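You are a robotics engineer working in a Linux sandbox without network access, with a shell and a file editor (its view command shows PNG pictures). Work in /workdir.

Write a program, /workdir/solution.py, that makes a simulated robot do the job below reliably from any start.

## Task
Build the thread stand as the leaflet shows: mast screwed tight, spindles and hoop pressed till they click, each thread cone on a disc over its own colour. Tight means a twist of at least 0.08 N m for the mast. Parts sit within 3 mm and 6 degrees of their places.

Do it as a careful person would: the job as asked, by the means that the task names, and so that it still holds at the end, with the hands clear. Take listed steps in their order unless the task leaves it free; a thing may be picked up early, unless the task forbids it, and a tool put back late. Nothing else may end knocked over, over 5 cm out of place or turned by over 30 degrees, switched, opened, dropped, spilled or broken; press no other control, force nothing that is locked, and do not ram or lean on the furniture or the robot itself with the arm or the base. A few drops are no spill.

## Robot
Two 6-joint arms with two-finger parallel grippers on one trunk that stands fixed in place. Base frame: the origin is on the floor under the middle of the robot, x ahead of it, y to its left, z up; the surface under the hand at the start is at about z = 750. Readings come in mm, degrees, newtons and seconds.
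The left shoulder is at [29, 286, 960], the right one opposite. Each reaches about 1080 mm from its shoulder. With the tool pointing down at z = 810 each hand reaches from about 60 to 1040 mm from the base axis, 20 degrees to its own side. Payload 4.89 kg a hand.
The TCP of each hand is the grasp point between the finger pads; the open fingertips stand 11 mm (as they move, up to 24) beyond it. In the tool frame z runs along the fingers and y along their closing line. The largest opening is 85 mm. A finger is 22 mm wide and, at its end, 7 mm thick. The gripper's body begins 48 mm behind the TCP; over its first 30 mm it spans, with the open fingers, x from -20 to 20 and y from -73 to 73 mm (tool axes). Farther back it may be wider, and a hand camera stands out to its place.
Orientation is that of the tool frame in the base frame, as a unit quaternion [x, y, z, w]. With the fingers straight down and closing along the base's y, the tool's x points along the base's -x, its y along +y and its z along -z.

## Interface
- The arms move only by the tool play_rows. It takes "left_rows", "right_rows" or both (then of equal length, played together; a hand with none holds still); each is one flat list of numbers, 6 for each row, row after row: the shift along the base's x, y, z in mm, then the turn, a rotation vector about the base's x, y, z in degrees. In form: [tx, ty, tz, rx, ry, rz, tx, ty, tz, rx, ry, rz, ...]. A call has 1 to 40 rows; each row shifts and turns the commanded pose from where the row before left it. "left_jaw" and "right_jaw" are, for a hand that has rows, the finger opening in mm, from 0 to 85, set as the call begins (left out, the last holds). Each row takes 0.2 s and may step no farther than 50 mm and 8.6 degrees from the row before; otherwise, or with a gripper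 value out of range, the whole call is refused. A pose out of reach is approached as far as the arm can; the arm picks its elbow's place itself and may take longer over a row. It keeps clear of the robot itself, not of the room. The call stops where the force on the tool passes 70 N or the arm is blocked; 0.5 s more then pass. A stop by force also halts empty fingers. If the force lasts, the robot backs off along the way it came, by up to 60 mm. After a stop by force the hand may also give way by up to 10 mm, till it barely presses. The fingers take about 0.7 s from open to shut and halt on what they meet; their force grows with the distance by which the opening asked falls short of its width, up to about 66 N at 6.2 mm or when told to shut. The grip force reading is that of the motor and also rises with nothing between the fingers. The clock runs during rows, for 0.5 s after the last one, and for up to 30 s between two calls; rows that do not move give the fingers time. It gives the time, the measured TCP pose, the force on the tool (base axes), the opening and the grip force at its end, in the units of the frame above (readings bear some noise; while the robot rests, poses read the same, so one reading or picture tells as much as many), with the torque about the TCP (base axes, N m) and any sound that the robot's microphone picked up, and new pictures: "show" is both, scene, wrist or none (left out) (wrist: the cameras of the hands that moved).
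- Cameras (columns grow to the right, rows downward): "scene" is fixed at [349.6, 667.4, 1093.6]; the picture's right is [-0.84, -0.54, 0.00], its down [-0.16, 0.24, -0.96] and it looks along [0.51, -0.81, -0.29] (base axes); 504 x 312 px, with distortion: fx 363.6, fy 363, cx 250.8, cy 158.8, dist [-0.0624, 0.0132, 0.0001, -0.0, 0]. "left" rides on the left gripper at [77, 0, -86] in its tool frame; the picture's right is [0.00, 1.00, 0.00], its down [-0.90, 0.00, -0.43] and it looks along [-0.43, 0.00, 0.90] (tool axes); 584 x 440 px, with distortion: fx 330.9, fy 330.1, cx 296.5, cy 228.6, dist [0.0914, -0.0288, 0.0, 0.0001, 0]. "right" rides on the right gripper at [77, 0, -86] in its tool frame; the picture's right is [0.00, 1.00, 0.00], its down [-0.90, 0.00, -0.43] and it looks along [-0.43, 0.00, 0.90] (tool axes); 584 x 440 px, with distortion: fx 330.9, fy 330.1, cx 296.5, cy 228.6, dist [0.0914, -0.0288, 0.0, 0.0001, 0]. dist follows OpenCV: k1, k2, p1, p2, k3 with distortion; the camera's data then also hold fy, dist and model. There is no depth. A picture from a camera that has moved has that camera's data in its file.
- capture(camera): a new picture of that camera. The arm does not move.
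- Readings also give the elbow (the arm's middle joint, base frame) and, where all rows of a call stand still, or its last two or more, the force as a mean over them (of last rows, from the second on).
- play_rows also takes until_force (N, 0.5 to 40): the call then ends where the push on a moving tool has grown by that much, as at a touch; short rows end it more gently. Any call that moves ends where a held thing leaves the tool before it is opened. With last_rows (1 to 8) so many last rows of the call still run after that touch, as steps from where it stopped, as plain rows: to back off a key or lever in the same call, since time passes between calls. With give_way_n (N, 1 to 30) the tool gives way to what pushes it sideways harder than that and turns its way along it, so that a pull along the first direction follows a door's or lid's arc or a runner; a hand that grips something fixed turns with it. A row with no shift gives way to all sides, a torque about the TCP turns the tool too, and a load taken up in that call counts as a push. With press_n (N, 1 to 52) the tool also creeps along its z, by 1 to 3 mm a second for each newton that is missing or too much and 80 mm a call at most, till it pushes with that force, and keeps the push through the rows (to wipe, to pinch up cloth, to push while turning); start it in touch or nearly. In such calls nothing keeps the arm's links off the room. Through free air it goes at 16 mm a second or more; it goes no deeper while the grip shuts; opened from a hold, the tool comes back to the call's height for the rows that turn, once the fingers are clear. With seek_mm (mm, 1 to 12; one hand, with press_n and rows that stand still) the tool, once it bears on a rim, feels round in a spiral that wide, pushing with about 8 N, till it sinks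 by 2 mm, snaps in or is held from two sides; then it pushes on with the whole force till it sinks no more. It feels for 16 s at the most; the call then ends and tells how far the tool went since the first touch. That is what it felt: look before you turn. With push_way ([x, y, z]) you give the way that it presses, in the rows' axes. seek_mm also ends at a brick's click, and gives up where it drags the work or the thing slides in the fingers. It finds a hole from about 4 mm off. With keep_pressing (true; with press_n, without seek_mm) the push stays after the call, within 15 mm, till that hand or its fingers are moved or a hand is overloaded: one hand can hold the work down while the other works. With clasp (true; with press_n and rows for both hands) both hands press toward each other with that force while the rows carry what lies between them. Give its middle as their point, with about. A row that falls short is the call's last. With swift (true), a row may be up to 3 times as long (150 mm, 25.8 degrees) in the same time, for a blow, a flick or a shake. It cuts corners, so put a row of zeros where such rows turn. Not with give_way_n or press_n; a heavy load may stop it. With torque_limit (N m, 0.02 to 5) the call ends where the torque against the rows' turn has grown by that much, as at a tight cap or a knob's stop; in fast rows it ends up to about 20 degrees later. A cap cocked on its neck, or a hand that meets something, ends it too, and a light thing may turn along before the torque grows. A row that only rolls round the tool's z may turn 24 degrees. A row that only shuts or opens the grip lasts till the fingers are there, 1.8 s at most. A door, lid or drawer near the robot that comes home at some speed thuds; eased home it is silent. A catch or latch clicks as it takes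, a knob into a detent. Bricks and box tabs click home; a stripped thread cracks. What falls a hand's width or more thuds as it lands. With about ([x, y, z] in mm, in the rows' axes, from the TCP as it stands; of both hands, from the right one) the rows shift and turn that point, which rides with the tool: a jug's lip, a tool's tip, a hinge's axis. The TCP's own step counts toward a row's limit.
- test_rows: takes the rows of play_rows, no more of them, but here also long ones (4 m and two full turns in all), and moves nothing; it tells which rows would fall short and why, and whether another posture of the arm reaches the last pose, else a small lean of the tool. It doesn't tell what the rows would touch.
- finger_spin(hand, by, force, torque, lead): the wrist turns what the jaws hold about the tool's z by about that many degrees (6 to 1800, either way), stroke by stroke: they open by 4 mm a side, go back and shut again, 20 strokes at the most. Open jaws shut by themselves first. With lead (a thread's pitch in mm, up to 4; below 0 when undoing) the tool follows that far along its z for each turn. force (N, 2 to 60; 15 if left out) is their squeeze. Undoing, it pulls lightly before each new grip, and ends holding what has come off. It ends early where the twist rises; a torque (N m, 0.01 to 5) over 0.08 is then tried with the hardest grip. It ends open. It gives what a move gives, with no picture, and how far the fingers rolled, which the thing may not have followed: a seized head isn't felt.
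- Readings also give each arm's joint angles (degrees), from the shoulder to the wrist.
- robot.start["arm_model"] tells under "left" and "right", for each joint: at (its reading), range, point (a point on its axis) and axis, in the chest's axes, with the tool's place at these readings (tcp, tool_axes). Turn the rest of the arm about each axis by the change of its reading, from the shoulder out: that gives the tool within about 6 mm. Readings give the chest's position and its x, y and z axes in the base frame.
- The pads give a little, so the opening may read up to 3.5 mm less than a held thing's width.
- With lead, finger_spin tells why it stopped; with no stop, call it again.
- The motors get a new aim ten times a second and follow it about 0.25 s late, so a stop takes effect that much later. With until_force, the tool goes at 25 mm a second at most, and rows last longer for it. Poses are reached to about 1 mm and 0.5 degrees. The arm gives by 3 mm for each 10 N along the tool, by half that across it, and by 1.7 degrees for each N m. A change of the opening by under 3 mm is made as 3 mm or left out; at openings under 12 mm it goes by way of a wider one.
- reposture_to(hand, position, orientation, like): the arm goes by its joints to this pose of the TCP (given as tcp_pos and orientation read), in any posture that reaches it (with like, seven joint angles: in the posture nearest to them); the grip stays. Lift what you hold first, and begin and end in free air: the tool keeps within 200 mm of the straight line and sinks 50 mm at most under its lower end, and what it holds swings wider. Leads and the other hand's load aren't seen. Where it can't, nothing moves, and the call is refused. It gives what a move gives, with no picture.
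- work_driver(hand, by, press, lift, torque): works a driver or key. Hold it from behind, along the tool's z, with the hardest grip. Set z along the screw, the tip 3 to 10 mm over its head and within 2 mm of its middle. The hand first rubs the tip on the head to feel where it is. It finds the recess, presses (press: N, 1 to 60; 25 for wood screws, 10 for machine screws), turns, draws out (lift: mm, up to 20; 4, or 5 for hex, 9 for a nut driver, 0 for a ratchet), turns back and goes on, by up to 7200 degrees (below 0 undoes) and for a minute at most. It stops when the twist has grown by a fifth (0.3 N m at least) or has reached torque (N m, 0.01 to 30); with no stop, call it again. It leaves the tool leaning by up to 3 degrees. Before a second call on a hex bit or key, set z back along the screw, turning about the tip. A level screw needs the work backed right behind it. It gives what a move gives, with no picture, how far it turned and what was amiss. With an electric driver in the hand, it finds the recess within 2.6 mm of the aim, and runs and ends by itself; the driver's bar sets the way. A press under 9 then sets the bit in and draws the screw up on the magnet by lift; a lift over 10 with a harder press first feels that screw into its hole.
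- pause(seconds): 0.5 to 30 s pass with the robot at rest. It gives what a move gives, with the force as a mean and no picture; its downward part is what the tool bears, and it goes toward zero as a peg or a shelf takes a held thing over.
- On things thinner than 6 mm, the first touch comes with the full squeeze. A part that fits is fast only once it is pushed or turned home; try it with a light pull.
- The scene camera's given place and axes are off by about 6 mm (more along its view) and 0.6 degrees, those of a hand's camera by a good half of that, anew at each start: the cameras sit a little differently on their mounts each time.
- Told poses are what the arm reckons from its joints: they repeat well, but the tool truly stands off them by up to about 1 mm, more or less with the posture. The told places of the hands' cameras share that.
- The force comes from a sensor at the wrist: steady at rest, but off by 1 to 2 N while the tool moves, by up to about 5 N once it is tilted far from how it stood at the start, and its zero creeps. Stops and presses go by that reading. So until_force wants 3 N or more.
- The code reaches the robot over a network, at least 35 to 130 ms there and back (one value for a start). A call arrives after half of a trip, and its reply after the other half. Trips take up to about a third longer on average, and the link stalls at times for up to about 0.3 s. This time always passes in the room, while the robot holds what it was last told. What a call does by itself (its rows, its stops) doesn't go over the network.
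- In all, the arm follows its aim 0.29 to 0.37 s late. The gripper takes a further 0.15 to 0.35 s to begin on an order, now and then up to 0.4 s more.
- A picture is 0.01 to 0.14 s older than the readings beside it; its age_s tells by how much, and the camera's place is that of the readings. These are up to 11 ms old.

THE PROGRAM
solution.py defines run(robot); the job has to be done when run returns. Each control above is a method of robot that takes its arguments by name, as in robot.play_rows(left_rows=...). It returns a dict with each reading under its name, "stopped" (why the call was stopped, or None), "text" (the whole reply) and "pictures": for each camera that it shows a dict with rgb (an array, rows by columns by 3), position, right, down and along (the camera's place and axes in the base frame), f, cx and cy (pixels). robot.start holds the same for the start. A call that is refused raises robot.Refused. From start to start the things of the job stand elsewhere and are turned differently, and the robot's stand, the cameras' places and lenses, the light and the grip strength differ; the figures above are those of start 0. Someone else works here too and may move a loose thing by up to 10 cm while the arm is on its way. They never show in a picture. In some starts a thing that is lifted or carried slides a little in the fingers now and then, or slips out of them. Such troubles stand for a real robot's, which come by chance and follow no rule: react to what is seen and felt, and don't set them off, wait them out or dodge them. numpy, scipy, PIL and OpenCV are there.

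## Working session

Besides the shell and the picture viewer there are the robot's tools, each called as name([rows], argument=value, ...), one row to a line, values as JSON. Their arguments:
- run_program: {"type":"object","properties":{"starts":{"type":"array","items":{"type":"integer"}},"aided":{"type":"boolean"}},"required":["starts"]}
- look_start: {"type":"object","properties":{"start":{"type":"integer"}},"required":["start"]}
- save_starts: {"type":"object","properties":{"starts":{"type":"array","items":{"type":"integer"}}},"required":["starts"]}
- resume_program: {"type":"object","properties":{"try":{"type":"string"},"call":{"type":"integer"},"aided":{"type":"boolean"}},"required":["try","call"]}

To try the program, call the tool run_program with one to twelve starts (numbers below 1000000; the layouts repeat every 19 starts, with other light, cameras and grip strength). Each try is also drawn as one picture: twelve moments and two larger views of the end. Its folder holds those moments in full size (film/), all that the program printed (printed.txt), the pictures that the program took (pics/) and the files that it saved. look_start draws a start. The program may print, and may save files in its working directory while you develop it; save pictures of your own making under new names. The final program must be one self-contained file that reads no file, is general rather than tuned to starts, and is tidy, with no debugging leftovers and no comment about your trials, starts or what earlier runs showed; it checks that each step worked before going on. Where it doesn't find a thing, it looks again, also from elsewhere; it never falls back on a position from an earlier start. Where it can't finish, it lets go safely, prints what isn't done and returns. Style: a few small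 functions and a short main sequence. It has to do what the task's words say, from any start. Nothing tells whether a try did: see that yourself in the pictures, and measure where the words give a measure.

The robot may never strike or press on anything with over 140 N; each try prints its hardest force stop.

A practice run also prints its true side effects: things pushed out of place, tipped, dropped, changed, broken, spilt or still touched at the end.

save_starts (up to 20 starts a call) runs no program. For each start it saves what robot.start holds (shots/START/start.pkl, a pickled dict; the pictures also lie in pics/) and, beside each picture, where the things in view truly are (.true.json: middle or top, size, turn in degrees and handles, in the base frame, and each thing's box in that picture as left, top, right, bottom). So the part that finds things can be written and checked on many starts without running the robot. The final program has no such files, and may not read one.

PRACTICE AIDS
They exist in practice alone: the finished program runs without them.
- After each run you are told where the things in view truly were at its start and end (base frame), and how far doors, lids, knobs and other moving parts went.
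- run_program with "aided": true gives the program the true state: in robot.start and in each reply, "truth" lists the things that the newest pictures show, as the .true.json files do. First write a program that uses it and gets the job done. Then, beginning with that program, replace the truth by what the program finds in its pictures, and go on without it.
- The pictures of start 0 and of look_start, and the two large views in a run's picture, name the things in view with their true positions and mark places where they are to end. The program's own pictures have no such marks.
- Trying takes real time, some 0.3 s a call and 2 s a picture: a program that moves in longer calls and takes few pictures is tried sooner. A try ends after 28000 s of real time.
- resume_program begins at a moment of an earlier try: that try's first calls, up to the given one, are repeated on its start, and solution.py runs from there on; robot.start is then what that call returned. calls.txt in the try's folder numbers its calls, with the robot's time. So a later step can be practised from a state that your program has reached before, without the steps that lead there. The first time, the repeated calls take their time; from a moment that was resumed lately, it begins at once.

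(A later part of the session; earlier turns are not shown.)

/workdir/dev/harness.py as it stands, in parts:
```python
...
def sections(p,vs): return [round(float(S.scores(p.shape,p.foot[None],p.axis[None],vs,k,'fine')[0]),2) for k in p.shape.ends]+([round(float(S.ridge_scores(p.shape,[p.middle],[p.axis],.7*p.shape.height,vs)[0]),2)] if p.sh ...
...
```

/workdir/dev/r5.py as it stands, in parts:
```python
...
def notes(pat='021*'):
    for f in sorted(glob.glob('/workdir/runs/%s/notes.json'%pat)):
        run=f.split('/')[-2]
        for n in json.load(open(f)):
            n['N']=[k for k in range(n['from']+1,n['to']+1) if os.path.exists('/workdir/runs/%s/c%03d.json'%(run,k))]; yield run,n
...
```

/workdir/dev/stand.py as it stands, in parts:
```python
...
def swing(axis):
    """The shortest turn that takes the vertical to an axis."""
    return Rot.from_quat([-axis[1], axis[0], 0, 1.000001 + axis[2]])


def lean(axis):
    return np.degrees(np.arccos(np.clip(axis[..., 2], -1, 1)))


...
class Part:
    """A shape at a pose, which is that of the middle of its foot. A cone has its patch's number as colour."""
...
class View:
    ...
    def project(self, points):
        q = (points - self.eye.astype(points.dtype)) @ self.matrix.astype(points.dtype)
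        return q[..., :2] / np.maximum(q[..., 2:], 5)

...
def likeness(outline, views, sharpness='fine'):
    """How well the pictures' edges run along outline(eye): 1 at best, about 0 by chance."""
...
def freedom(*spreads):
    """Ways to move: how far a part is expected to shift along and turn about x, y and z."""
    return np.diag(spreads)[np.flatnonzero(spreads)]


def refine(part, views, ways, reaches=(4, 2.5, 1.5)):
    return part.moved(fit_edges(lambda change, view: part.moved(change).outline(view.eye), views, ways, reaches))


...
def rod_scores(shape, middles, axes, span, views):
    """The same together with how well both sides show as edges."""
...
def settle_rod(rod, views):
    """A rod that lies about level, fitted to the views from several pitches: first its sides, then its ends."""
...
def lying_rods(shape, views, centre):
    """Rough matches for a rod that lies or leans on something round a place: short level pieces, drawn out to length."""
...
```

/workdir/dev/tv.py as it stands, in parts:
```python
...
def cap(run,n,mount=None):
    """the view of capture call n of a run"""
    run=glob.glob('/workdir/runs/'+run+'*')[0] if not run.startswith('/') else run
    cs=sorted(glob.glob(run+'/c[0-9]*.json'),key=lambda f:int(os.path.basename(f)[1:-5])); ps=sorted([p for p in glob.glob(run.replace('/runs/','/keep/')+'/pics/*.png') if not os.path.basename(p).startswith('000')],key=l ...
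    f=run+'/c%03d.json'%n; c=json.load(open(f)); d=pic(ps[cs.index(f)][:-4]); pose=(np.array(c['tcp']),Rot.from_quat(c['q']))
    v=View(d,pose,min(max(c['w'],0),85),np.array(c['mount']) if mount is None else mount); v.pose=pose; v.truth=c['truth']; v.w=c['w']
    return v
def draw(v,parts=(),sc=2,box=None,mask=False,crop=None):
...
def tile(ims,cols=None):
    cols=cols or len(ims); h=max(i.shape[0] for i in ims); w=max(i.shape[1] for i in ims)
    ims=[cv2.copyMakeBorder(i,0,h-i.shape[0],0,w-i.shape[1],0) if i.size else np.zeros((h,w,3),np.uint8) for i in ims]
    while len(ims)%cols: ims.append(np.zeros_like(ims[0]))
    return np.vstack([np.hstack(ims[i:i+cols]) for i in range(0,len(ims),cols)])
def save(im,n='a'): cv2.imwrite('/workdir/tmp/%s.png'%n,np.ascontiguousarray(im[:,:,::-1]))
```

```bash
cd /workdir; cat > dev/r8.py <<'E'
"""lying mast on the dataset"""
from r5 import *
o=[]
NN=list(notes())
for run,n in NN:
    if n['kind']=='mast':
        V=[cap(run,k) for k in n['N']]; c=np.array(n['centre'])
        print(run[9:],c,[ (t['name'],t['centre'],t.get('tilt')) for t in V[1].truth if 'mast' in t['name']])
        R=lying_rods(MAST,V,c); print('  ',[(p.middle.round(),round(float(rod_scores(MAST,p.middle[None],p.axis[None],126,V)[0]),2)) for p in R])
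        o.append(draw(V[1],R[:1],1))
    if n['kind']=='mastclose':
        V=[cap(run,k) for k in n['N']]; p=settle_rod(R[0],V)
        q=refine(Part(MAST,p.foot+181*p.axis,swing(-p.axis)),V,freedom(2,2,2,3,3,3),(2.5,1.5))
        print('   close',p.middle,'l%.0f m%.2f'%(lean(p.axis),likeness(p.outline,V)),sections(p,V),'flip m%.2f'%likeness(q.outline,V),sections(q,V)[:2],flush=True)
        o.append(draw(V[2],[p],1))
save(tile(o,2))
E
dev/py dev/r8.py; grep -n -E "PRINT|INJ|plan|lying|settle" runs/021_start80/log.txt | cut -c1-220 | head -40
```

```text
82 [803.7 -55.1 750.0] []
   [(array([967.0,  55.0, 758.0]), 0.62), (array([982.0, -40.0, 758.0]), 0.61), (array([ 998.0, -138.0,  757.0]), 0.57)]
   close [969.3  89.7 760.4] l85 m0.40 [-0.02, 0.28, 0.18] flip m0.33 [0.42, -0.06]
84 [ 704.4 -124.4  750.0] []
   [(array([655.0,  -6.0, 777.0]), 1.0)]
   close [667.6 -33.4 782.8] l83 m0.70 [0.18, 0.41, 0.51] flip m0.50 [0.23, -0.34]
88 [706.6 -93.0 750.0] []
   [(array([ 872.0, -135.0,  757.0]), 0.6), (array([862.0,  18.0, 782.0]), 0.57), (array([ 874.0, -225.0,  757.0]), 0.56)]
92 [750.5  -6.5 750.0] []
   []
110:plan mast[ 834.5 -151.2  758.0] l0 h0 -> right held [  0.0   0.0 138.4] t0 
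122:PRINT Trouble: the mast slipped out of the fingers.
132:PRINT Trouble: the mast is not on its seat.
146:lying_rods mast[829.4 -73.7 748.9] l85 h0 (2.9s)
155:settle_rod mast[834.7 -56.5 748.4] l88 h0 m0.55[0.23, -0.26, 0.59] axis[0.6, 0.8, 0.04] (0.5s)
156:plan mast[834.7 -56.5 748.4] l88 h0 -> right held [-30.0   0.0  21.2] t90 side 
162:PRINT Trouble: the hand met something on its way to the mast.
178:lying_rods mast[834.1 -38.3 776.6] l95 h0 (3.0s)
187:settle_rod mast[831.7 -59.2 748.9] l90 h-0 m0.60[0.27, -0.08, 0.55] axis[0.63, 0.78, -0.01] (0.7s)
188:plan mast[831.7 -59.2 748.9] l90 h-0 -> right held [-48.6   0.0  -4.1] t118 side 
200:PRINT Trouble: the mast cannot be handed over.
221:lying_rods mast[814.9 -65.4 775.8] l90 h0 (3.3s)
230:settle_rod mast[827.2 -58.1 756.4] l93 h-0 m0.52[0.07, -0.06, 0.6] axis[0.64, 0.77, -0.04] (1.0s)
231:plan mast[827.2 -58.1 756.4] l93 h-0 -> right held [29.0  0.0 10.0] t105 side 
275:plan spindle[ 713.9 -151.2  762.0] l0 h0 err[-1.1 -1.2  0.0] -> right held [ 0.0  0.0 88.5] t0 
297:plan spindle[ 714.0 -101.1  762.0] l0 h-0 err[-1.0 -1.1  0.0] -> right held [ 0.0  0.0 88.5] t0 
312:PRINT the right hand did not get to its place: None
315:plan spindle[ 714.1 -201.3  762.0] l0 h0 err[-0.9 -1.3  0.0] -> right held [ 0.0 -0.0 88.5] t0 
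```

View /workdir/tmp/a.png

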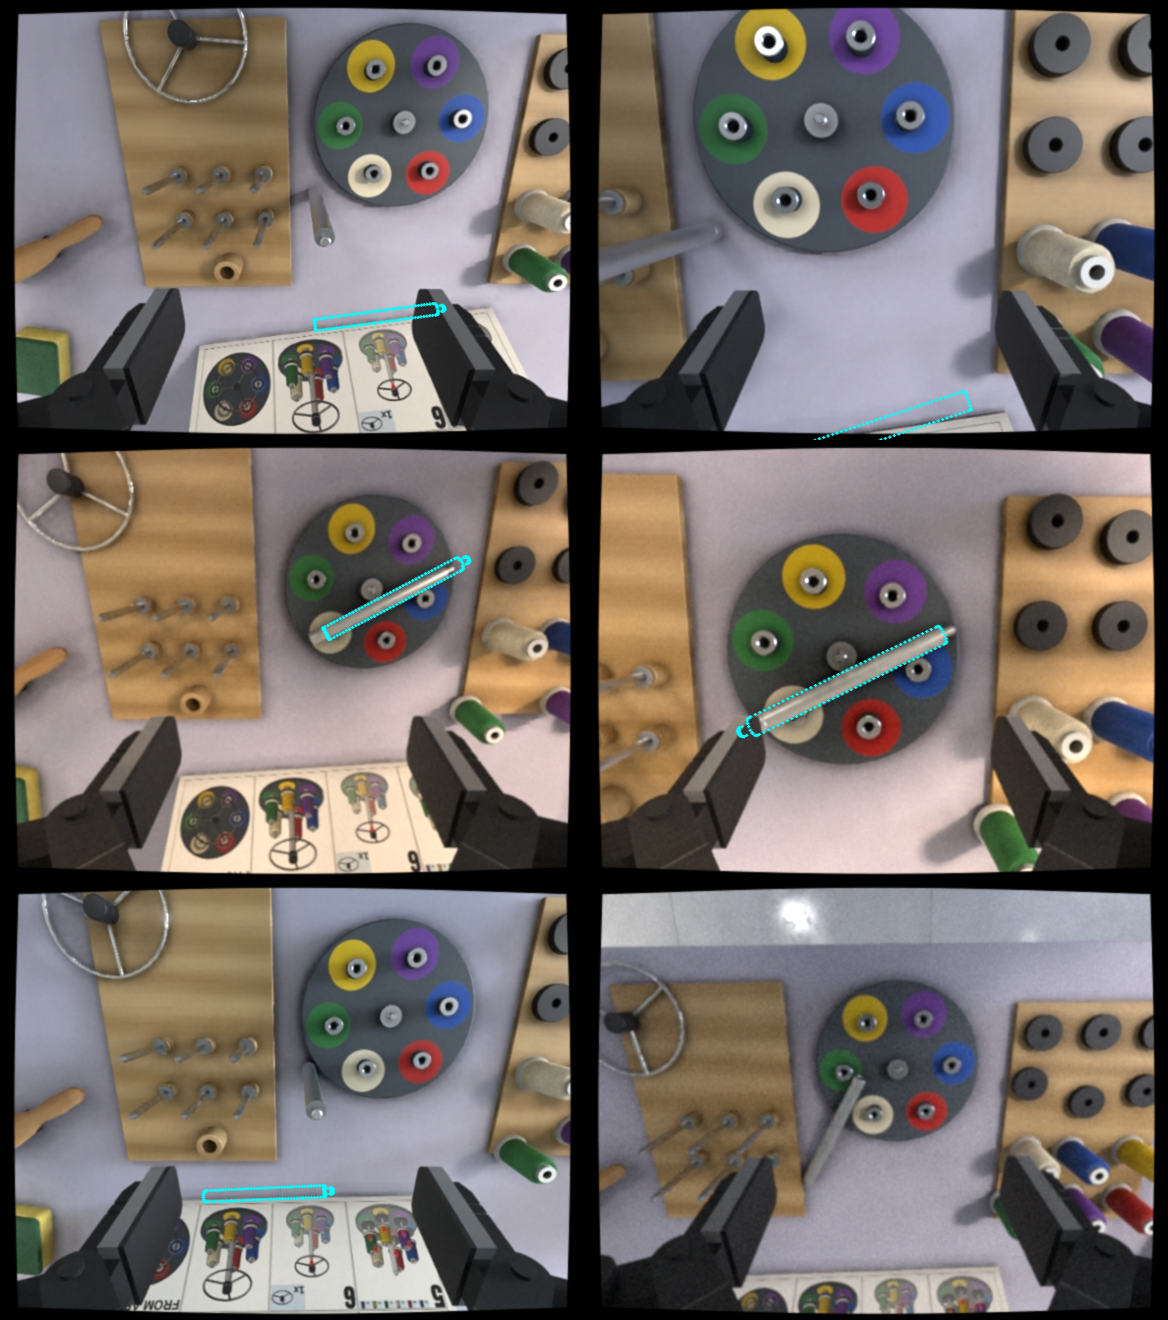

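```bash
cd /workdir; sed -n 110,314p runs/021_start80/log.txt | grep -v picture | cut -c1-200
```

```text
plan mast[ 834.5 -151.2  758.0] l0 h0 -> right held [  0.0   0.0 138.4] t0 
  #75 t196 r play rows=21 jaw=31.6 [ 834.2 -151.5  965.7] h-3 l0 F [-0.2 -0.1  0.0] Mz 0.0 w 31.6 0.1 
recheck mast[ 834.1 -150.8  758.0] l0 h0 d[-0.4  0.4] m0.64 
  #77 t201 r play until_force=5 rows=20 [ 834.3 -151.4  897.0] h-3 l0 F [ 0.0 -0.7 -0.6] Mz 0.02 w 31.6 0.2 
recheck mast[ 834.2 -150.7  758.0] l0 h0 d[0.2 0.1] m0.59 
  #79 t203 r play rows=6 jaw=0.0 [ 834.3 -151.1  897.1] h-3 l0 F [ 0.0 -0.3  0.0] Mz 0.03 w 16.0 62.8 
  #80 t205 r play rows=5 [ 833.9 -151.3  941.0] h-3 l0 F [ 0.3 -0.6 -1.8] Mz 0.0 w 16.0 62.7 
fit_load n1 gain 0.03 d[ 5.7 -0.5  1.4] sw2.5 [0.86, 0.36, 0.62] mast[ 828.1 -151.5  800.6] l3 h-0 (0.7s)
  #82 t209 r play rows=13 [701.1  61.9 945.5] h-2 l0 F [-0.6 -0.3  0.3] Mz 0.01 w 0.0 50.4 ['stopped in row 12 (right hand): the held thing left the tool; the commanded pose is now the measured one']
PRINT Trouble: the mast slipped out of the fingers.
  #83 t212 r play rows=6 jaw=16.0 [701.2  61.9 945.2] h-2 l0 F [-0.3 -0.5 -0.2] Mz 0.0 w 16.0 0.3 
  #84 t214 r play rows=6 [ 700.7   61.9 1015.1] h-2 l0 F [-0.5 -0.1 -0.6] Mz 0.0 w 16.0 0.0 
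  #85 t218 r play rows=21 [ 499.9 -419.8 1080.5] h0 l0 F [ 0.0 -0.6 -0.6] Mz -0.02 w 16.0 0.0 
  #86 t222 l play rows=16 jaw=85.0 [ 574.5   61.0 1056.2] h0 l2 F [0.4 0.0 0.2] Mz 0.01 w 85.3 0.0 
check_base True base[702.9  63.4 750.0] l0 h-9 err[0.9 1.4 0.0] m0.89 
  #88 t226 l play rows=10 jaw=31.6 [ 702.7   63.3 1015.6] h0 l0 F [0.0 0.6 0.5] Mz 0.03 w 31.6 0.1 
  #89 t230 l play until_force=5 rows=18 [703.0  63.0 946.0] h-0 l0 F [-0.4  0.7  0.0] Mz 0.03 w 31.6 0.0 
  #90 t233 l play rows=6 jaw=7.6 [703.2  64.1 946.0] h-0 l0 F [-0.6 -0.1  0.6] Mz 0.02 w 7.1 0.0 
PRINT Trouble: the mast is not on its seat.
  #91 t235 l play rows=6 jaw=23.1 [703.2  64.1 946.0] h-0 l0 F [-0.2  0.2  0.6] Mz 0.01 w 23.1 0.1 
  #92 t237 l play rows=6 [ 702.8   64.0 1015.7] h-0 l0 F [-1.0  0.3  0.0] Mz 0.0 w 23.1 0.0 
  #93 t240 l play rows=10 jaw=85.0 [ 576.5   63.6 1055.9] h-0 l2 F [-0.7  0.1  0.3] Mz 0.01 w 84.7 0.2 
check_base True base[702.9  63.5 750.0] l0 h-9 err[0.9 1.5 0.0] m0.91 
  #95 t244 l play rows=13 jaw=85.0 [ 646.7  150.6 1020.9] h-45 l10 F [0.4 0.5 0.5] Mz 0.01 w 84.7 0.2 
  #97 t247 l play rows=14 jaw=85.0 [ 677.0   64.1 1065.3] h0 l8 F [-0.5  0.3 -0.1] Mz 0.02 w 84.7 0.2 
  #99 t251 l play rows=14 jaw=85.0 [ 646.9  -22.3 1020.7] h45 l9 F [0.6 0.8 0.7] Mz 0.01 w 84.7 0.0 
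find_parts mast 0/1
      (1.2s)
lying_rods mast[829.4 -73.7 748.9] l85 h0 (2.9s)
  #101 t261 l play rows=24 jaw=85.0 [860.7  49.4 911.2] h-70 l5 F [-0.6 -0.3  0.0] Mz 0.02 w 84.7 0.0 
  #103 t265 l play rows=17 jaw=85.0 [788.4   1.9 892.0] h-0 l19 F [1.0 0.9 1.5] Mz -0.02 w 84.7 0.0 
  #105 t268 l play rows=10 jaw=85.0 [781.0  55.7 919.3] h-0 l17 F [-0.6  0.0 -0.8] Mz 0.04 w 84.7 0.1 
  #107 t273 l play rows=17 jaw=85.0 [822.3 -23.6 910.5] h70 l4 F [0.8 0.8 0.1] Mz 0.04 w 84.7 0.1 
settle_rod mast[834.7 -56.5 748.4] l88 h0 m0.55[0.23, -0.26, 0.59] axis[0.6, 0.8, 0.04] (0.5s)
plan mast[834.7 -56.5 748.4] l88 h0 -> right held [-30.0   0.0  21.2] t90 side 
  #109 t280 l play rows=25 [ 499.9  420.5 1079.5] h0 l0 F [-0.4 -0.1  0.8] Mz 0.0 w 84.7 0.0 
  #110 t286 r play rows=29 jaw=31.6 [831.3 -21.7 837.3] h-127 l15 F [-0.5 -0.6 -0.2] Mz 0.02 w 32.0 0.0 
recheck mast[842.8 -60.4 748.4] l88 h0 d[ 8.2 -3.8] m0.63 
  #112 t291 r play until_force=5 rows=22 [853.9 -33.4 778.9] h-127 l15 F [-0.1 -0.8  0.7] Mz 0.04 w 32.0 0.0 ["stopped in row 20 (right hand): the force on the tool changed by as much as was asked; th
PRINT Trouble: the hand met something on its way to the mast.
  #113 t294 r play rows=6 jaw=48.0 [853.8 -33.4 779.0] h-127 l15 F [-0.3 -0.7 -0.4] Mz 0.03 w 47.9 0.3 
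  #114 t296 r play rows=6 [837.0 -24.2 846.3] h-127 l15 F [-0.4 -1.1 -0.8] Mz 0.02 w 47.9 0.0 
  #115 t302 r play rows=29 [ 500.7 -419.8 1079.4] h-0 l0 F [ 0.0  0.0 -0.3] Mz -0.01 w 47.9 0.0 
  #116 t306 l play rows=16 jaw=85.0 [ 576.7   62.8 1055.8] h-0 l2 F [-0.2  0.5  0.0] Mz 0.01 w 84.7 0.1 
check_base True base[702.9  63.6 750.0] l0 h-9 err[0.9 1.6 0.0] m0.91 
  #118 t311 l play rows=16 [ 500.2  420.1 1080.3] h0 l0 F [-0.6  0.2  0.0] Mz 0.01 w 84.7 0.1 
  #119 t316 r play rows=22 jaw=85.0 [ 775.6   59.5 1021.0] h-45 l10 F [-1.0 -0.5 -1.0] Mz 0.02 w 84.7 0.1 
  #121 t320 r play rows=14 jaw=85.0 [ 767.6  -48.3 1065.8] h0 l8 F [0.0 0.0 0.0] Mz 0.0 w 84.7 0.0 
  #123 t324 r play rows=14 jaw=85.0 [ 780.0 -110.5 1020.9] h45 l10 F [-0.4 -0.4  0.2] Mz 0.0 w 84.7 0.1 
find_parts mast 0/1
      (1.2s)
lying_rods mast[834.1 -38.3 776.6] l95 h0 (3.0s)
  #125 t333 r play rows=23 jaw=85.0 [809.8  40.8 922.7] h-70 l4 F [-0.2 -0.3  0.2] Mz -0.01 w 84.7 0.0 
  #127 t338 r play rows=17 jaw=85.0 [801.2  31.4 904.5] h0 l19 F [-0.4 -0.9 -0.8] Mz 0.04 w 84.7 0.0 
  #129 t341 r play rows=10 jaw=85.0 [772.8 -37.0 930.5] h0 l17 F [0.1 0.3 0.4] Mz 0.01 w 84.7 0.0 
  #131 t345 r play rows=17 jaw=85.0 [863.9 -21.1 922.5] h70 l4 F [-0.5 -0.2  0.1] Mz 0.0 w 84.7 0.0 
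settle_rod mast[831.7 -59.2 748.9] l90 h-0 m0.60[0.27, -0.08, 0.55] axis[0.63, 0.78, -0.01] (0.7s)
plan mast[831.7 -59.2 748.9] l90 h-0 -> right held [-48.6   0.0  -4.1] t118 side 
  #133 t354 r play rows=35 jaw=31.6 [839.1 -49.1 830.3] h-129 l28 F [-0.7 -0.4  0.0] Mz -0.04 w 31.3 0.0 
recheck mast[832.5 -60.2 748.9] l90 h-0 d[ 0.9 -0.9] m0.67 
  #135 t359 r play until_force=5 rows=20 [858.2 -27.9 775.9] h-129 l28 F [-0.1 -0.1  0.7] Mz -0.01 w 31.3 0.1 ["stopped in row 19 (right hand): the force on the tool changed by as much as was asked; t
recheck mast[832.5 -60.2 748.9] l90 h-0 d[-0.0 -0.0] m0.73 
  #137 t361 r play rows=6 jaw=0.0 [858.0 -28.0 776.7] h-129 l28 F [0.5 0.0 2.0] Mz -0.01 w 16.0 62.8 
  #138 t363 r play rows=5 [858.2 -27.8 819.9] h-129 l28 F [-0.4 -0.4 -1.3] Mz -0.04 w 16.0 63.0 
  #139 t368 r play rows=21 [ 643.8  -56.9 1018.2] h-90 l59 F [-0.5 -0.1  1.1] Mz -0.09 w 16.0 62.8 
  #140 t372 l play rows=15 jaw=31.6 [ 643.5  135.5 1101.6] h0 l59 F [-3.5 -0.6  1.4] Mz 0.45 w 31.6 0.1 
  #141 t376 l play until_force=5 rows=27 [ 643.6   87.1 1072.7] h0 l59 F [-2.9 -0.8  1.9] Mz 0.37 w 32.0 0.1 ["stopped in row 15 (left hand): the force on the tool changed by as much as was asked; the
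PRINT Trouble: the mast cannot be handed over.
  #142 t378 l play rows=6 jaw=48.0 [ 642.8   87.5 1072.4] h0 l59 F [-2.4 -0.3  1.4] Mz 0.3 w 47.9 0.1 
  #143 t380 l play rows=6 [ 642.8  147.8 1108.0] h0 l59 F [-2.6 -0.5  0.5] Mz 0.34 w 47.9 0.2 
  #144 t384 l play rows=14 [ 499.7  420.4 1079.8] h0 l0 F [-0.2  0.2 -0.1] Mz 0.03 w 47.9 0.0 
  #145 t389 r play rows=21 [858.8 -29.4 825.6] h-129 l28 F [-0.9 -1.0 -0.4] Mz -0.02 w 16.0 62.6 
  #146 t392 r play until_force=5 rows=14 [857.2 -28.4 776.8] h-129 l28 F [-1.4 -1.6  0.5] Mz -0.02 w 16.0 63.1 ["stopped in row 14 (right hand): the force on the tool changed by as much as was asked; 
  #147 t394 r play rows=6 jaw=31.6 [857.2 -28.4 776.8] h-129 l28 F [-1.0 -1.0  0.4] Mz -0.02 w 31.6 0.1 
  #148 t396 r play rows=6 [836.4 -53.4 838.7] h-129 l28 F [-0.3 -1.3  0.0] Mz 0.01 w 31.6 0.0 
  #149 t404 r play rows=31 [ 500.8 -419.6 1080.1] h0 l0 F [-0.3 -0.5 -0.2] Mz 0.01 w 31.6 0.1 
  #150 t407 l play rows=16 jaw=85.0 [ 576.9   64.0 1055.8] h0 l3 F [-0.2  0.5  0.0] Mz 0.0 w 85.3 0.0 
check_base True base[703.1  63.5 750.0] l0 h-9 err[1.1 1.5 0.0] m0.90 
  #152 t412 l play rows=16 [ 499.4  420.7 1079.6] h-0 l0 F [-0.6 -1.0  0.2] Mz 0.02 w 85.3 0.1 
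  #153 t417 r play rows=21 jaw=85.0 [ 779.9   32.7 1020.4] h-45 l9 F [-0.2 -1.2 -0.5] Mz 0.02 w 85.3 0.0 
  #155 t421 r play rows=14 jaw=85.0 [ 775.3  -71.6 1066.3] h0 l7 F [ 0.1  0.1 -0.3] Mz 0.01 w 85.3 0.0 
  #157 t425 r play rows=14 jaw=85.0 [ 780.3 -139.7 1021.1] h45 l9 F [-0.2 -0.9  0.3] Mz 0.01 w 85.3 0.1 
find_parts mast 0/1
      (1.2s)
lying_rods mast[814.9 -65.4 775.8] l90 h0 (3.3s)
  #159 t435 r play rows=23 jaw=85.0 [815.3  31.3 929.7] h-70 l5 F [-0.5 -0.8 -0.8] Mz 0.01 w 85.3 0.1 
  #161 t440 r play rows=20 jaw=85.0 [782.2   4.7 910.9] h-0 l19 F [ 0.3 -1.4 -0.4] Mz 0.08 w 85.3 0.2 
  #163 t443 r play rows=10 jaw=85.0 [775.4 -50.4 938.1] h0 l18 F [-0.2  0.3  0.3] Mz 0.03 w 85.3 0.0 
  #165 t447 r play rows=17 jaw=85.0 [854.8 -43.6 929.7] h70 l5 F [-0.2 -0.4 -0.4] Mz 0.0 w 85.3 0.0 
settle_rod mast[827.2 -58.1 756.4] l93 h-0 m0.52[0.07, -0.06, 0.6] axis[0.64, 0.77, -0.04] (1.0s)
plan mast[827.2 -58.1 756.4] l93 h-0 -> right held [29.0  0.0 10.0] t105 side 
  #167 t452 r play rows=12 jaw=31.6 [850.9 -63.6 838.4] h48 l19 F [-0.6 -0.2  0.7] Mz 0.0 w 31.6 0.0 
recheck mast[831.6 -59.5 756.4] l93 h-0 d[ 4.4 -1.4] m0.60 
  #169 t457 r play until_force=5 rows=21 [852.9 -44.8 780.0] h48 l20 F [-0.4  0.4  2.3] Mz 0.01 w 31.3 0.1 ["stopped in row 19 (right hand): the force on the tool changed by as much as was asked; the 
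recheck mast[831.8 -59.3 756.4] l93 h-0 d[0.2 0.2] m0.62 
  #171 t459 r play rows=6 jaw=0.0 [852.8 -45.0 780.1] h48 l20 F [-1.0 -0.8  1.3] Mz 0.08 w 16.0 63.0 
  #172 t461 r play rows=5 [852.8 -45.1 823.6] h48 l20 F [-0.5  0.2 -0.3] Mz -0.03 w 16.0 63.1 
  #173 t466 r play rows=20 [640.7 -69.2 999.5] h89 l53 F [-0.9  0.0  0.8] Mz -0.12 w 16.0 63.1 
  #174 t470 l play rows=16 jaw=31.6 [ 642.5  124.1 1116.4] h-0 l52 F [-2.8 -0.2  1.6] Mz 0.3 w 31.6 0.2 
  #175 t476 l play until_force=5 rows=27 [ 643.6   37.2 1048.9] h-0 l53 F [-2.6 -0.5  1.6] Mz 0.32 w 31.6 0.1 
  #176 t479 l play rows=6 jaw=0.0 [ 643.4   36.3 1049.6] h-0 l53 F [-2.4  0.4  2.4] Mz 0.21 w 16.0 63.5 
  #177 t481 r play rows=6 jaw=31.6 [640.7 -69.0 999.1] h89 l53 F [-0.9  0.0  1.1] Mz -0.12 w 31.6 0.1 
  #178 t484 r play rows=8 [ 632.3 -156.4 1066.3] h89 l53 F [-0.8  0.8  0.8] Mz -0.13 w 31.6 0.1 
  #179 t489 r play rows=23 [ 499.9 -419.0 1080.1] h0 l0 F [ 0.4  0.4 -0.5] Mz 0.0 w 31.6 0.0 
  #180 t491 l play rows=7 [ 643.1   36.5 1098.4] h-0 l53 F [-2.4 -1.1 -0.4] Mz 0.26 w 16.0 62.1 
  #182 t493 l play rows=6 [ 643.0   36.3 1129.9] h-0 l53 F [-2.8 -0.9 -0.1] Mz 0.31 w 16.0 63.4 
  #184 t496 l play rows=6 [ 643.4   36.4 1159.5] h-0 l53 F [-3.3 -1.2  0.5] Mz 0.36 w 16.0 62.3 
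fit_load n3 gain 0.00 d[-0.0  0.0 -0.5] sw0.0 [0.58, 0.31, 0.27] mast[ 642.8  -73.5 1076.2] l53 h20 (2.1s)
  #186 t502 l play rows=18 [703.9  63.6 943.9] h1 l0 F [ 0.1  0.7 -0.8] Mz 0.02 w 16.0 62.5 
fit_load n1 gain -0.00 d[4.5 0.5 1.4] sw2.0 [0.62, 0.26, 0.34] mast[699.4  64.0 804.5] l2 h21 (0.7s)
check_base True base[702.8  63.6 750.0] l0 h-9 err[0.8 1.6 0.0] m0.92 
hover rest [702.8  63.6 923.9] (0.8s)
  #188 t505 l play rows=6 [702.0  64.0 929.8] h2 l0 F [-0.6  0.9 -0.7] Mz 0.02 w 16.0 62.7 
  #189 t507 l play until_force=5 rows=6 [703.0  63.0 923.8] h2 l0 F [0.1 0.4 0.0] Mz 0.0 w 15.6 63.2 ["stopped in row 4 (left hand): the force on the tool changed by as much as was asked; the commande
  #190 t511 l play rows=18 [702.4  62.8 923.3] h-118 l0 F [-1.6 -2.1 -0.2] Mz 0.03 w 15.6 62.6 
  #191 t513 l play until_force=9 rows=7 [702.4  62.7 923.3] h-118 l0 F [-1.0 -0.5 -0.6] Mz 0.0 w 15.6 63.1 ["stopped in row 5 (left hand): the force on the tool changed by as much as was asked; the co
thread_bites True 
lower True 
  #192 t515 l play rows=6 jaw=31.6 [702.3  62.7 923.3] h-118 l0 F [-0.8  0.6 -0.2] Mz 0.02 w 31.6 0.0 
  #193 t517 l play rows=6 [702.2  63.6 993.6] h-118 l0 F [-0.1  0.4 -0.2] Mz 0.01 w 31.6 0.0 
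  #194 t522 l play rows=20 jaw=31.6 [ 702.5   63.6 1016.1] h-0 l0 F [0.3 0.7 0.5] Mz 0.0 w 31.6 0.2 
  #195 t526 l play until_force=5 rows=18 [702.3  63.3 945.4] h-0 l0 F [ 0.4  0.6 -0.3] Mz 0.01 w 31.6 0.1 
  #196 t529 l play rows=6 jaw=7.6 [702.3  63.1 945.6] h0 l0 F [ 0.1  0.3 -0.1] Mz 0.01 w 16.0 44.5 
  #197 t594 l fing by=1800 force=20 torque=0.1 lead=1.2 [702.7  63.2 942.3] h-170 l0 F [0.2 0.6 0.4] Mz 0.03 w 24.5 0.0 ['fingers rolled: 1070.0', 'strokes: 7']
  #198 t658 l fing by=1800 force=20 torque=0.1 lead=1.2 [702.6  63.1 939.7] h-170 l0 F [0.2 0.9 0.4] Mz 0.02 w 24.5 0.0 ['fingers rolled: 900.0', 'strokes: 6']
  #199 t681 l fing by=1800 force=20 torque=0.1 lead=1.2 [702.6  63.1 939.2] h-72 l0 F [-0.6  0.9  1.0] Mz 0.03 w 24.5 0.0 ['fingers rolled: 67.0', 'strokes: 3', 'stopped: the twist at the wrist rose t
  #200 t683 l play rows=6 jaw=40.5 [702.6  63.1 939.2] h-72 l0 F [-0.6  0.7  1.3] Mz 0.02 w 40.5 0.0 
  #201 t685 l play rows=6 [ 702.7   63.1 1009.0] h-72 l0 F [-0.4  1.1  0.4] Mz 0.0 w 40.5 0.0 
plan spindle[ 713.9 -151.2  762.0] l0 h0 err[-1.1 -1.2  0.0] -> right held [ 0.0  0.0 88.5] t0 
  #202 t690 l play rows=19 [ 499.6  421.0 1080.3] h0 l0 F [0.2 0.5 0.6] Mz 0.02 w 40.5 0.2 
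  #203 t695 r play rows=19 jaw=23.8 [ 713.9 -150.9  920.2] h52 l0 F [-0.3 -0.3 -0.4] Mz 0.0 w 23.5 0.0 
recheck spindle[ 713.9 -150.7  762.0] l0 h0 err[-1.1 -0.7  0.0] d[0.0 0.5] m0.45 
  #205 t700 r play until_force=5 rows=20 [ 713.8 -150.6  850.8] h52 l0 F [-0.2 -0.6 -0.1] Mz 0.01 w 23.5 0.0 
recheck spindle[ 713.9 -150.6  762.0] l0 h0 err[-1.1 -0.6  0.0] d[0.0 0.2] m0.55 
  #207 t703 r play rows=6 jaw=0.0 [ 713.9 -150.6  850.8] h52 l0 F [ 0.0 -0.2 -0.1] Mz 0.01 w 8.2 63.0 
  #208 t704 r play rows=5 [ 713.8 -150.5  895.1] h52 l0 F [-0.3 -0.7 -0.5] Mz 0.0 w 8.2 62.8 
fit_load n1 gain 0.00 d[0.0 0.5 0.5] sw0.0 [0.64, 0.28, 0.57] spindle[ 713.4 -150.1  805.8] l0 h-0 err[-1.6 -0.1 -0.2] 
  #210 t708 r play rows=13 [653.3  30.2 996.9] h52 l0 F [ 0.4 -0.7 -1.0] Mz -0.01 w 8.2 62.5 
  #211 t710 r play rows=3 jaw=21.8 [639.4  72.9 997.3] h52 l0 F [ 0.3 -0.9 -0.8] Mz 0.0 w 22.1 0.2 ['heard: thud']
  #212 t712 r play rows=5 [ 639.4   72.5 1087.4] h52 l0 F [-0.4 -0.2 -1.2] Mz -0.02 w 22.1 0.1 ['heard: thud, thud']
  #213 t716 r play rows=20 [ 499.8 -419.8 1079.8] h-0 l0 F [-0.1 -0.8 -0.5] Mz 0.01 w 22.1 0.0 
  #214 t720 l play rows=16 jaw=85.0 [ 598.1  115.9 1020.7] h-45 l9 F [-0.3  0.0  1.7] Mz 0.01 w 84.7 0.0 
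  #216 t724 l play rows=14 jaw=85.0 [ 628.5   29.3 1065.4] h0 l7 F [-0.2  0.6 -0.1] Mz 0.02 w 84.7 0.1 
  #218 t728 l play rows=14 jaw=85.0 [ 597.3  -56.0 1021.0] h45 l10 F [0.5 0.7 1.0] Mz 0.02 w 84.7 0.0 
plan spindle[ 714.0 -101.1  762.0] l0 h-0 err[-1.0 -1.1  0.0] -> right held [ 0.0  0.0 88.5] t0 
  #220 t733 l play rows=20 [ 499.7  420.1 1079.9] h0 l0 F [0.3 0.5 0.2] Mz 0.01 w 84.7 0.1 
  #221 t738 r play rows=20 jaw=23.8 [ 714.8 -100.6  920.2] h2 l0 F [-0.6 -0.5 -0.2] Mz 0.0 w 22.1 0.0 
recheck spindle[ 714.0 -100.7  762.0] l0 h-0 err[-1.0 -0.7  0.0] d[0.1 0.3] m0.49 
  #223 t743 r play until_force=5 rows=20 [ 713.8 -100.7  850.7] h2 l0 F [ 0.0 -0.5 -0.1] Mz 0.01 w 22.1 0.1 
recheck spindle[ 714.1 -100.5  762.0] l0 h-0 err[-0.9 -0.5  0.0] d[0.0 0.2] m0.60 
  #225 t746 r play rows=6 jaw=0.0 [ 713.8 -100.7  850.7] h2 l0 F [ 0.1 -0.2  0.0] Mz 0.0 w 8.2 62.5 
  #226 t748 r play rows=5 [ 713.5 -100.9  894.8] h2 l0 F [-0.3 -0.6 -0.8] Mz -0.01 w 8.2 62.9 
fit_load n1 gain 0.00 d[-0.3 -0.5 -0.5] sw-0.3 [0.6, 0.26, 0.43] spindle[ 714.1 -101.5  806.6] l0 h0 err[-1.1 -0.5  0.6] 
  #228 t752 r play rows=14 [ 740.2   92.9 1013.0] h2 l0 F [-0.5 -0.4 -0.3] Mz -0.01 w 8.2 62.9 
  #229 t753 r play rows=3 jaw=21.8 [ 743.5  123.8 1012.1] h2 l0 F [ 0.0 -0.9 -0.4] Mz 0.0 w 22.1 0.1 ['right hand out of reach, approached as far as the arm can: row 3 (row 3: joint 3 at its end (1 is
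  #230 t754 r play rows=5 [ 742.2  122.6 1021.8] h2 l1 F [-0.7 -0.5 -0.4] Mz -0.01 w 22.1 0.0 ['right hand out of reach, approached as far as the arm can: row 1 (row 1: joint 3 at its end (1 is at the
PRINT the right hand did not get to its place: None
  #231 t756 r play rows=6 jaw=38.1 [ 742.2  122.5 1021.7] h2 l1 F [-0.1  0.0 -0.4] Mz 0.0 w 38.1 0.1 
  #232 t759 r play rows=7 [ 701.9   91.4 1092.3] h2 l1 F [-0.2 -0.7 -0.3] Mz 0.0 w 38.1 0.1 
```

```bash
cd /workdir; cat > tmp/t.py <<'E'
from r5 import *
o=[]
for run,n in notes():
    if n['kind']=='mastclose' and run.endswith('84'):
        V=[cap(run,k) for k in n['N']]
        for v in V:
            u=v.project(np.array([667.6,-33.4,782.8])).astype(int); o.append(draw(v,[],2,crop=(max(u[0]-150,0),max(u[1]-130,0),u[0]+150,u[1]+130)))
save(tile(o,2))
E
dev/py tmp/t.py; for d in runs/0{14,15,16,17,18,19,21}_*; do echo -n "$(basename $d): "; grep -E "INJECT|slipped out|has slid" $d/log.txt | sed 's/PRINT Trouble: the //; s/ slipped out of the fingers./-out/; s/ has slid in the fingers./-slid/' | tr '\n' ' '; echo; done 2>/dev/null
```

```text
014_start39: 
014_start40: 
014_start41: PRINT Trying again: the disc-out 
014_start42: 
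014_start43: 
014_start45: 
014_start47: 
014_start51: 
015_start40: 
016_start47: 
017_start58: PRINT Trying again: the disc-out PRINT Trying again: the disc-slid PRINT Trying again: the disc-slid 
017_start59: PRINT Trying again: the cone-slid 
017_start61: PRINT Trying again: the spindle-out 
017_start64: PRINT Trying again: the spindle-out PRINT Trying again: the disc-slid PRINT Trying again: the cone-out 
017_start67: PRINT Trying again: the spindle-out 
017_start70: PRINT Trying again: the spindle-out 
017_start71: PRINT Trying again: the spindle-slid 
017_start73: PRINT Trying again: the disc-out 
018_start57: 
018_start60: 
018_start62: PRINT Trying again: the spindle-out 
018_start63: 
018_start65: 
018_start66: PRINT Trying again: the cone-out 
019_start68: INJECT mast 3 13 mast-out INJECT spindle 16 18 spindle-out INJECT spindle 10 16 spindle-out 
019_start69: INJECT mast 7 16 mast-out INJECT spindle 21 26 spindle-out INJECT spindle 7 23 spindle-out 
019_start72: INJECT mast 10 18 mast-out INJECT spindle 1 20 spindle-out INJECT spindle 3 21 spindle-out 
019_start74: INJECT mast 4 13 INJECT spindle 4 18 spindle-out INJECT spindle 8 15 spindle-out 
019_start75: INJECT mast 10 18 mast-out spindle-out INJECT spindle 13 23 spindle-out INJECT spindle 8 21 spindle-out 
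019_start77: INJECT mast 8 12 spindle-slid INJECT spindle 25 28 INJECT spindle 3 25 spindle-out 
021_start76: 
021_start78: 
021_start80: mast-out 
021_start82: 
021_start84: 
021_start86: 
021_start88: 
021_start90: 
021_start92: 
021_start94: 
```

View /workdir/tmp/a.png

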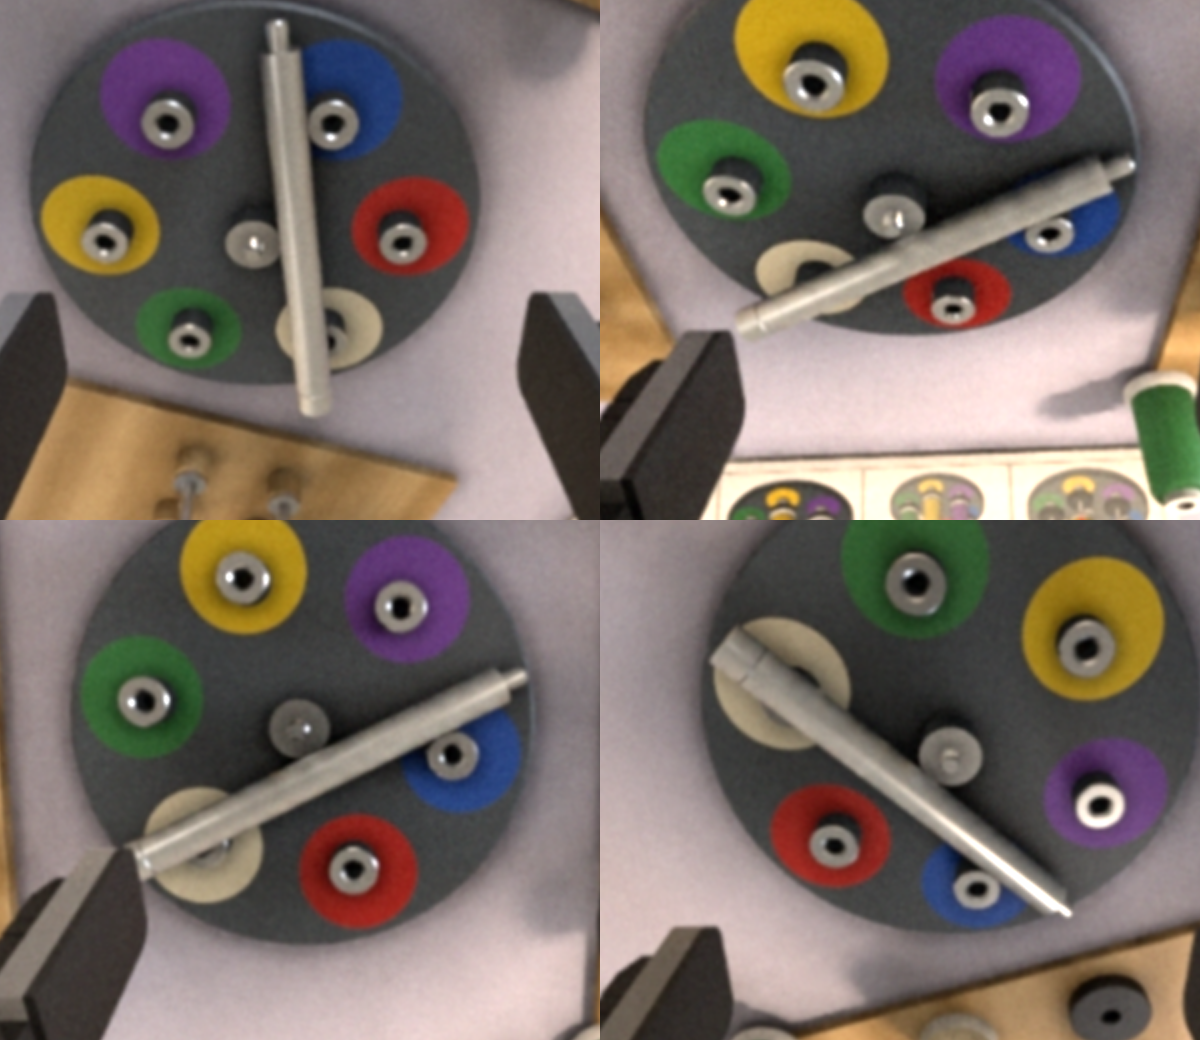

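```bash
cd /workdir; cat > tmp/t.py <<'E'
from r5 import *
o=[]
for run,n in notes():
    if n['kind']=='mast' and run.endswith('84'):
        V=[cap(run,k) for k in n['N']]; R=lying_rods(MAST,V,np.array(n['centre']))
    if n['kind']=='mastclose' and run.endswith('84'):
        V=[cap(run,k) for k in n['N']]; p=settle_rod(R[0],V); print(p.foot,p.axis)
        for way in (1,-1):
            for a in range(-16,17,2):
                q=Part(MAST,p.middle+(a-way*90.5)*p.axis,swing(way*p.axis)); print(way,a,'%.2f'%likeness(q.outline,V),sections(q,V)[:2])
        for v in V:
            u=v.project(np.array([667.6,-33.4,782.8])).astype(int); o.append(draw(v,[p],2,crop=(max(u[0]-150,0),max(u[1]-130,0),u[0]+150,u[1]+130)))
save(tile(o,2))
E
dev/py tmp/t.py
```

```text
[628.8  47.7 772.1] [ 0.4 -0.9  0.1]
1 -16 0.53 [0.36, -0.33]
1 -14 0.54 [0.31, -0.26]
1 -12 0.59 [0.14, -0.04]
1 -10 0.61 [-0.09, 0.16]
1 -8 0.59 [-0.33, 0.07]
1 -6 0.58 [-0.37, 0.06]
1 -4 0.59 [-0.43, 0.01]
1 -2 0.60 [-0.28, 0.06]
1 0 0.70 [0.18, 0.41]
1 2 0.61 [-0.28, 0.13]
1 4 0.59 [-0.44, 0.13]
1 6 0.58 [-0.52, 0.14]
1 8 0.58 [-0.53, 0.17]
1 10 0.58 [-0.53, 0.22]
1 12 0.55 [-0.56, 0.09]
1 14 0.53 [-0.55, -0.04]
1 16 0.54 [-0.54, 0.02]
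-1 -16 0.57 [-0.21, -0.02]
-1 -14 0.60 [-0.02, -0.01]
-1 -12 0.64 [0.31, 0.08]
-1 -10 0.61 [0.44, -0.13]
-1 -8 0.50 [0.04, -0.41]
-1 -6 0.50 [0.2, -0.45]
-1 -4 0.49 [0.21, -0.45]
-1 -2 0.50 [0.23, -0.43]
-1 0 0.49 [0.19, -0.34]
-1 2 0.48 [0.06, -0.41]
-1 4 0.45 [0.03, -0.46]
-1 6 0.45 [0.07, -0.47]
-1 8 0.42 [-0.04, -0.48]
-1 10 0.42 [-0.15, -0.5]
-1 12 0.40 [-0.1, -0.49]
-1 14 0.41 [0.04, -0.48]
-1 16 0.40 [0.16, -0.48]
```

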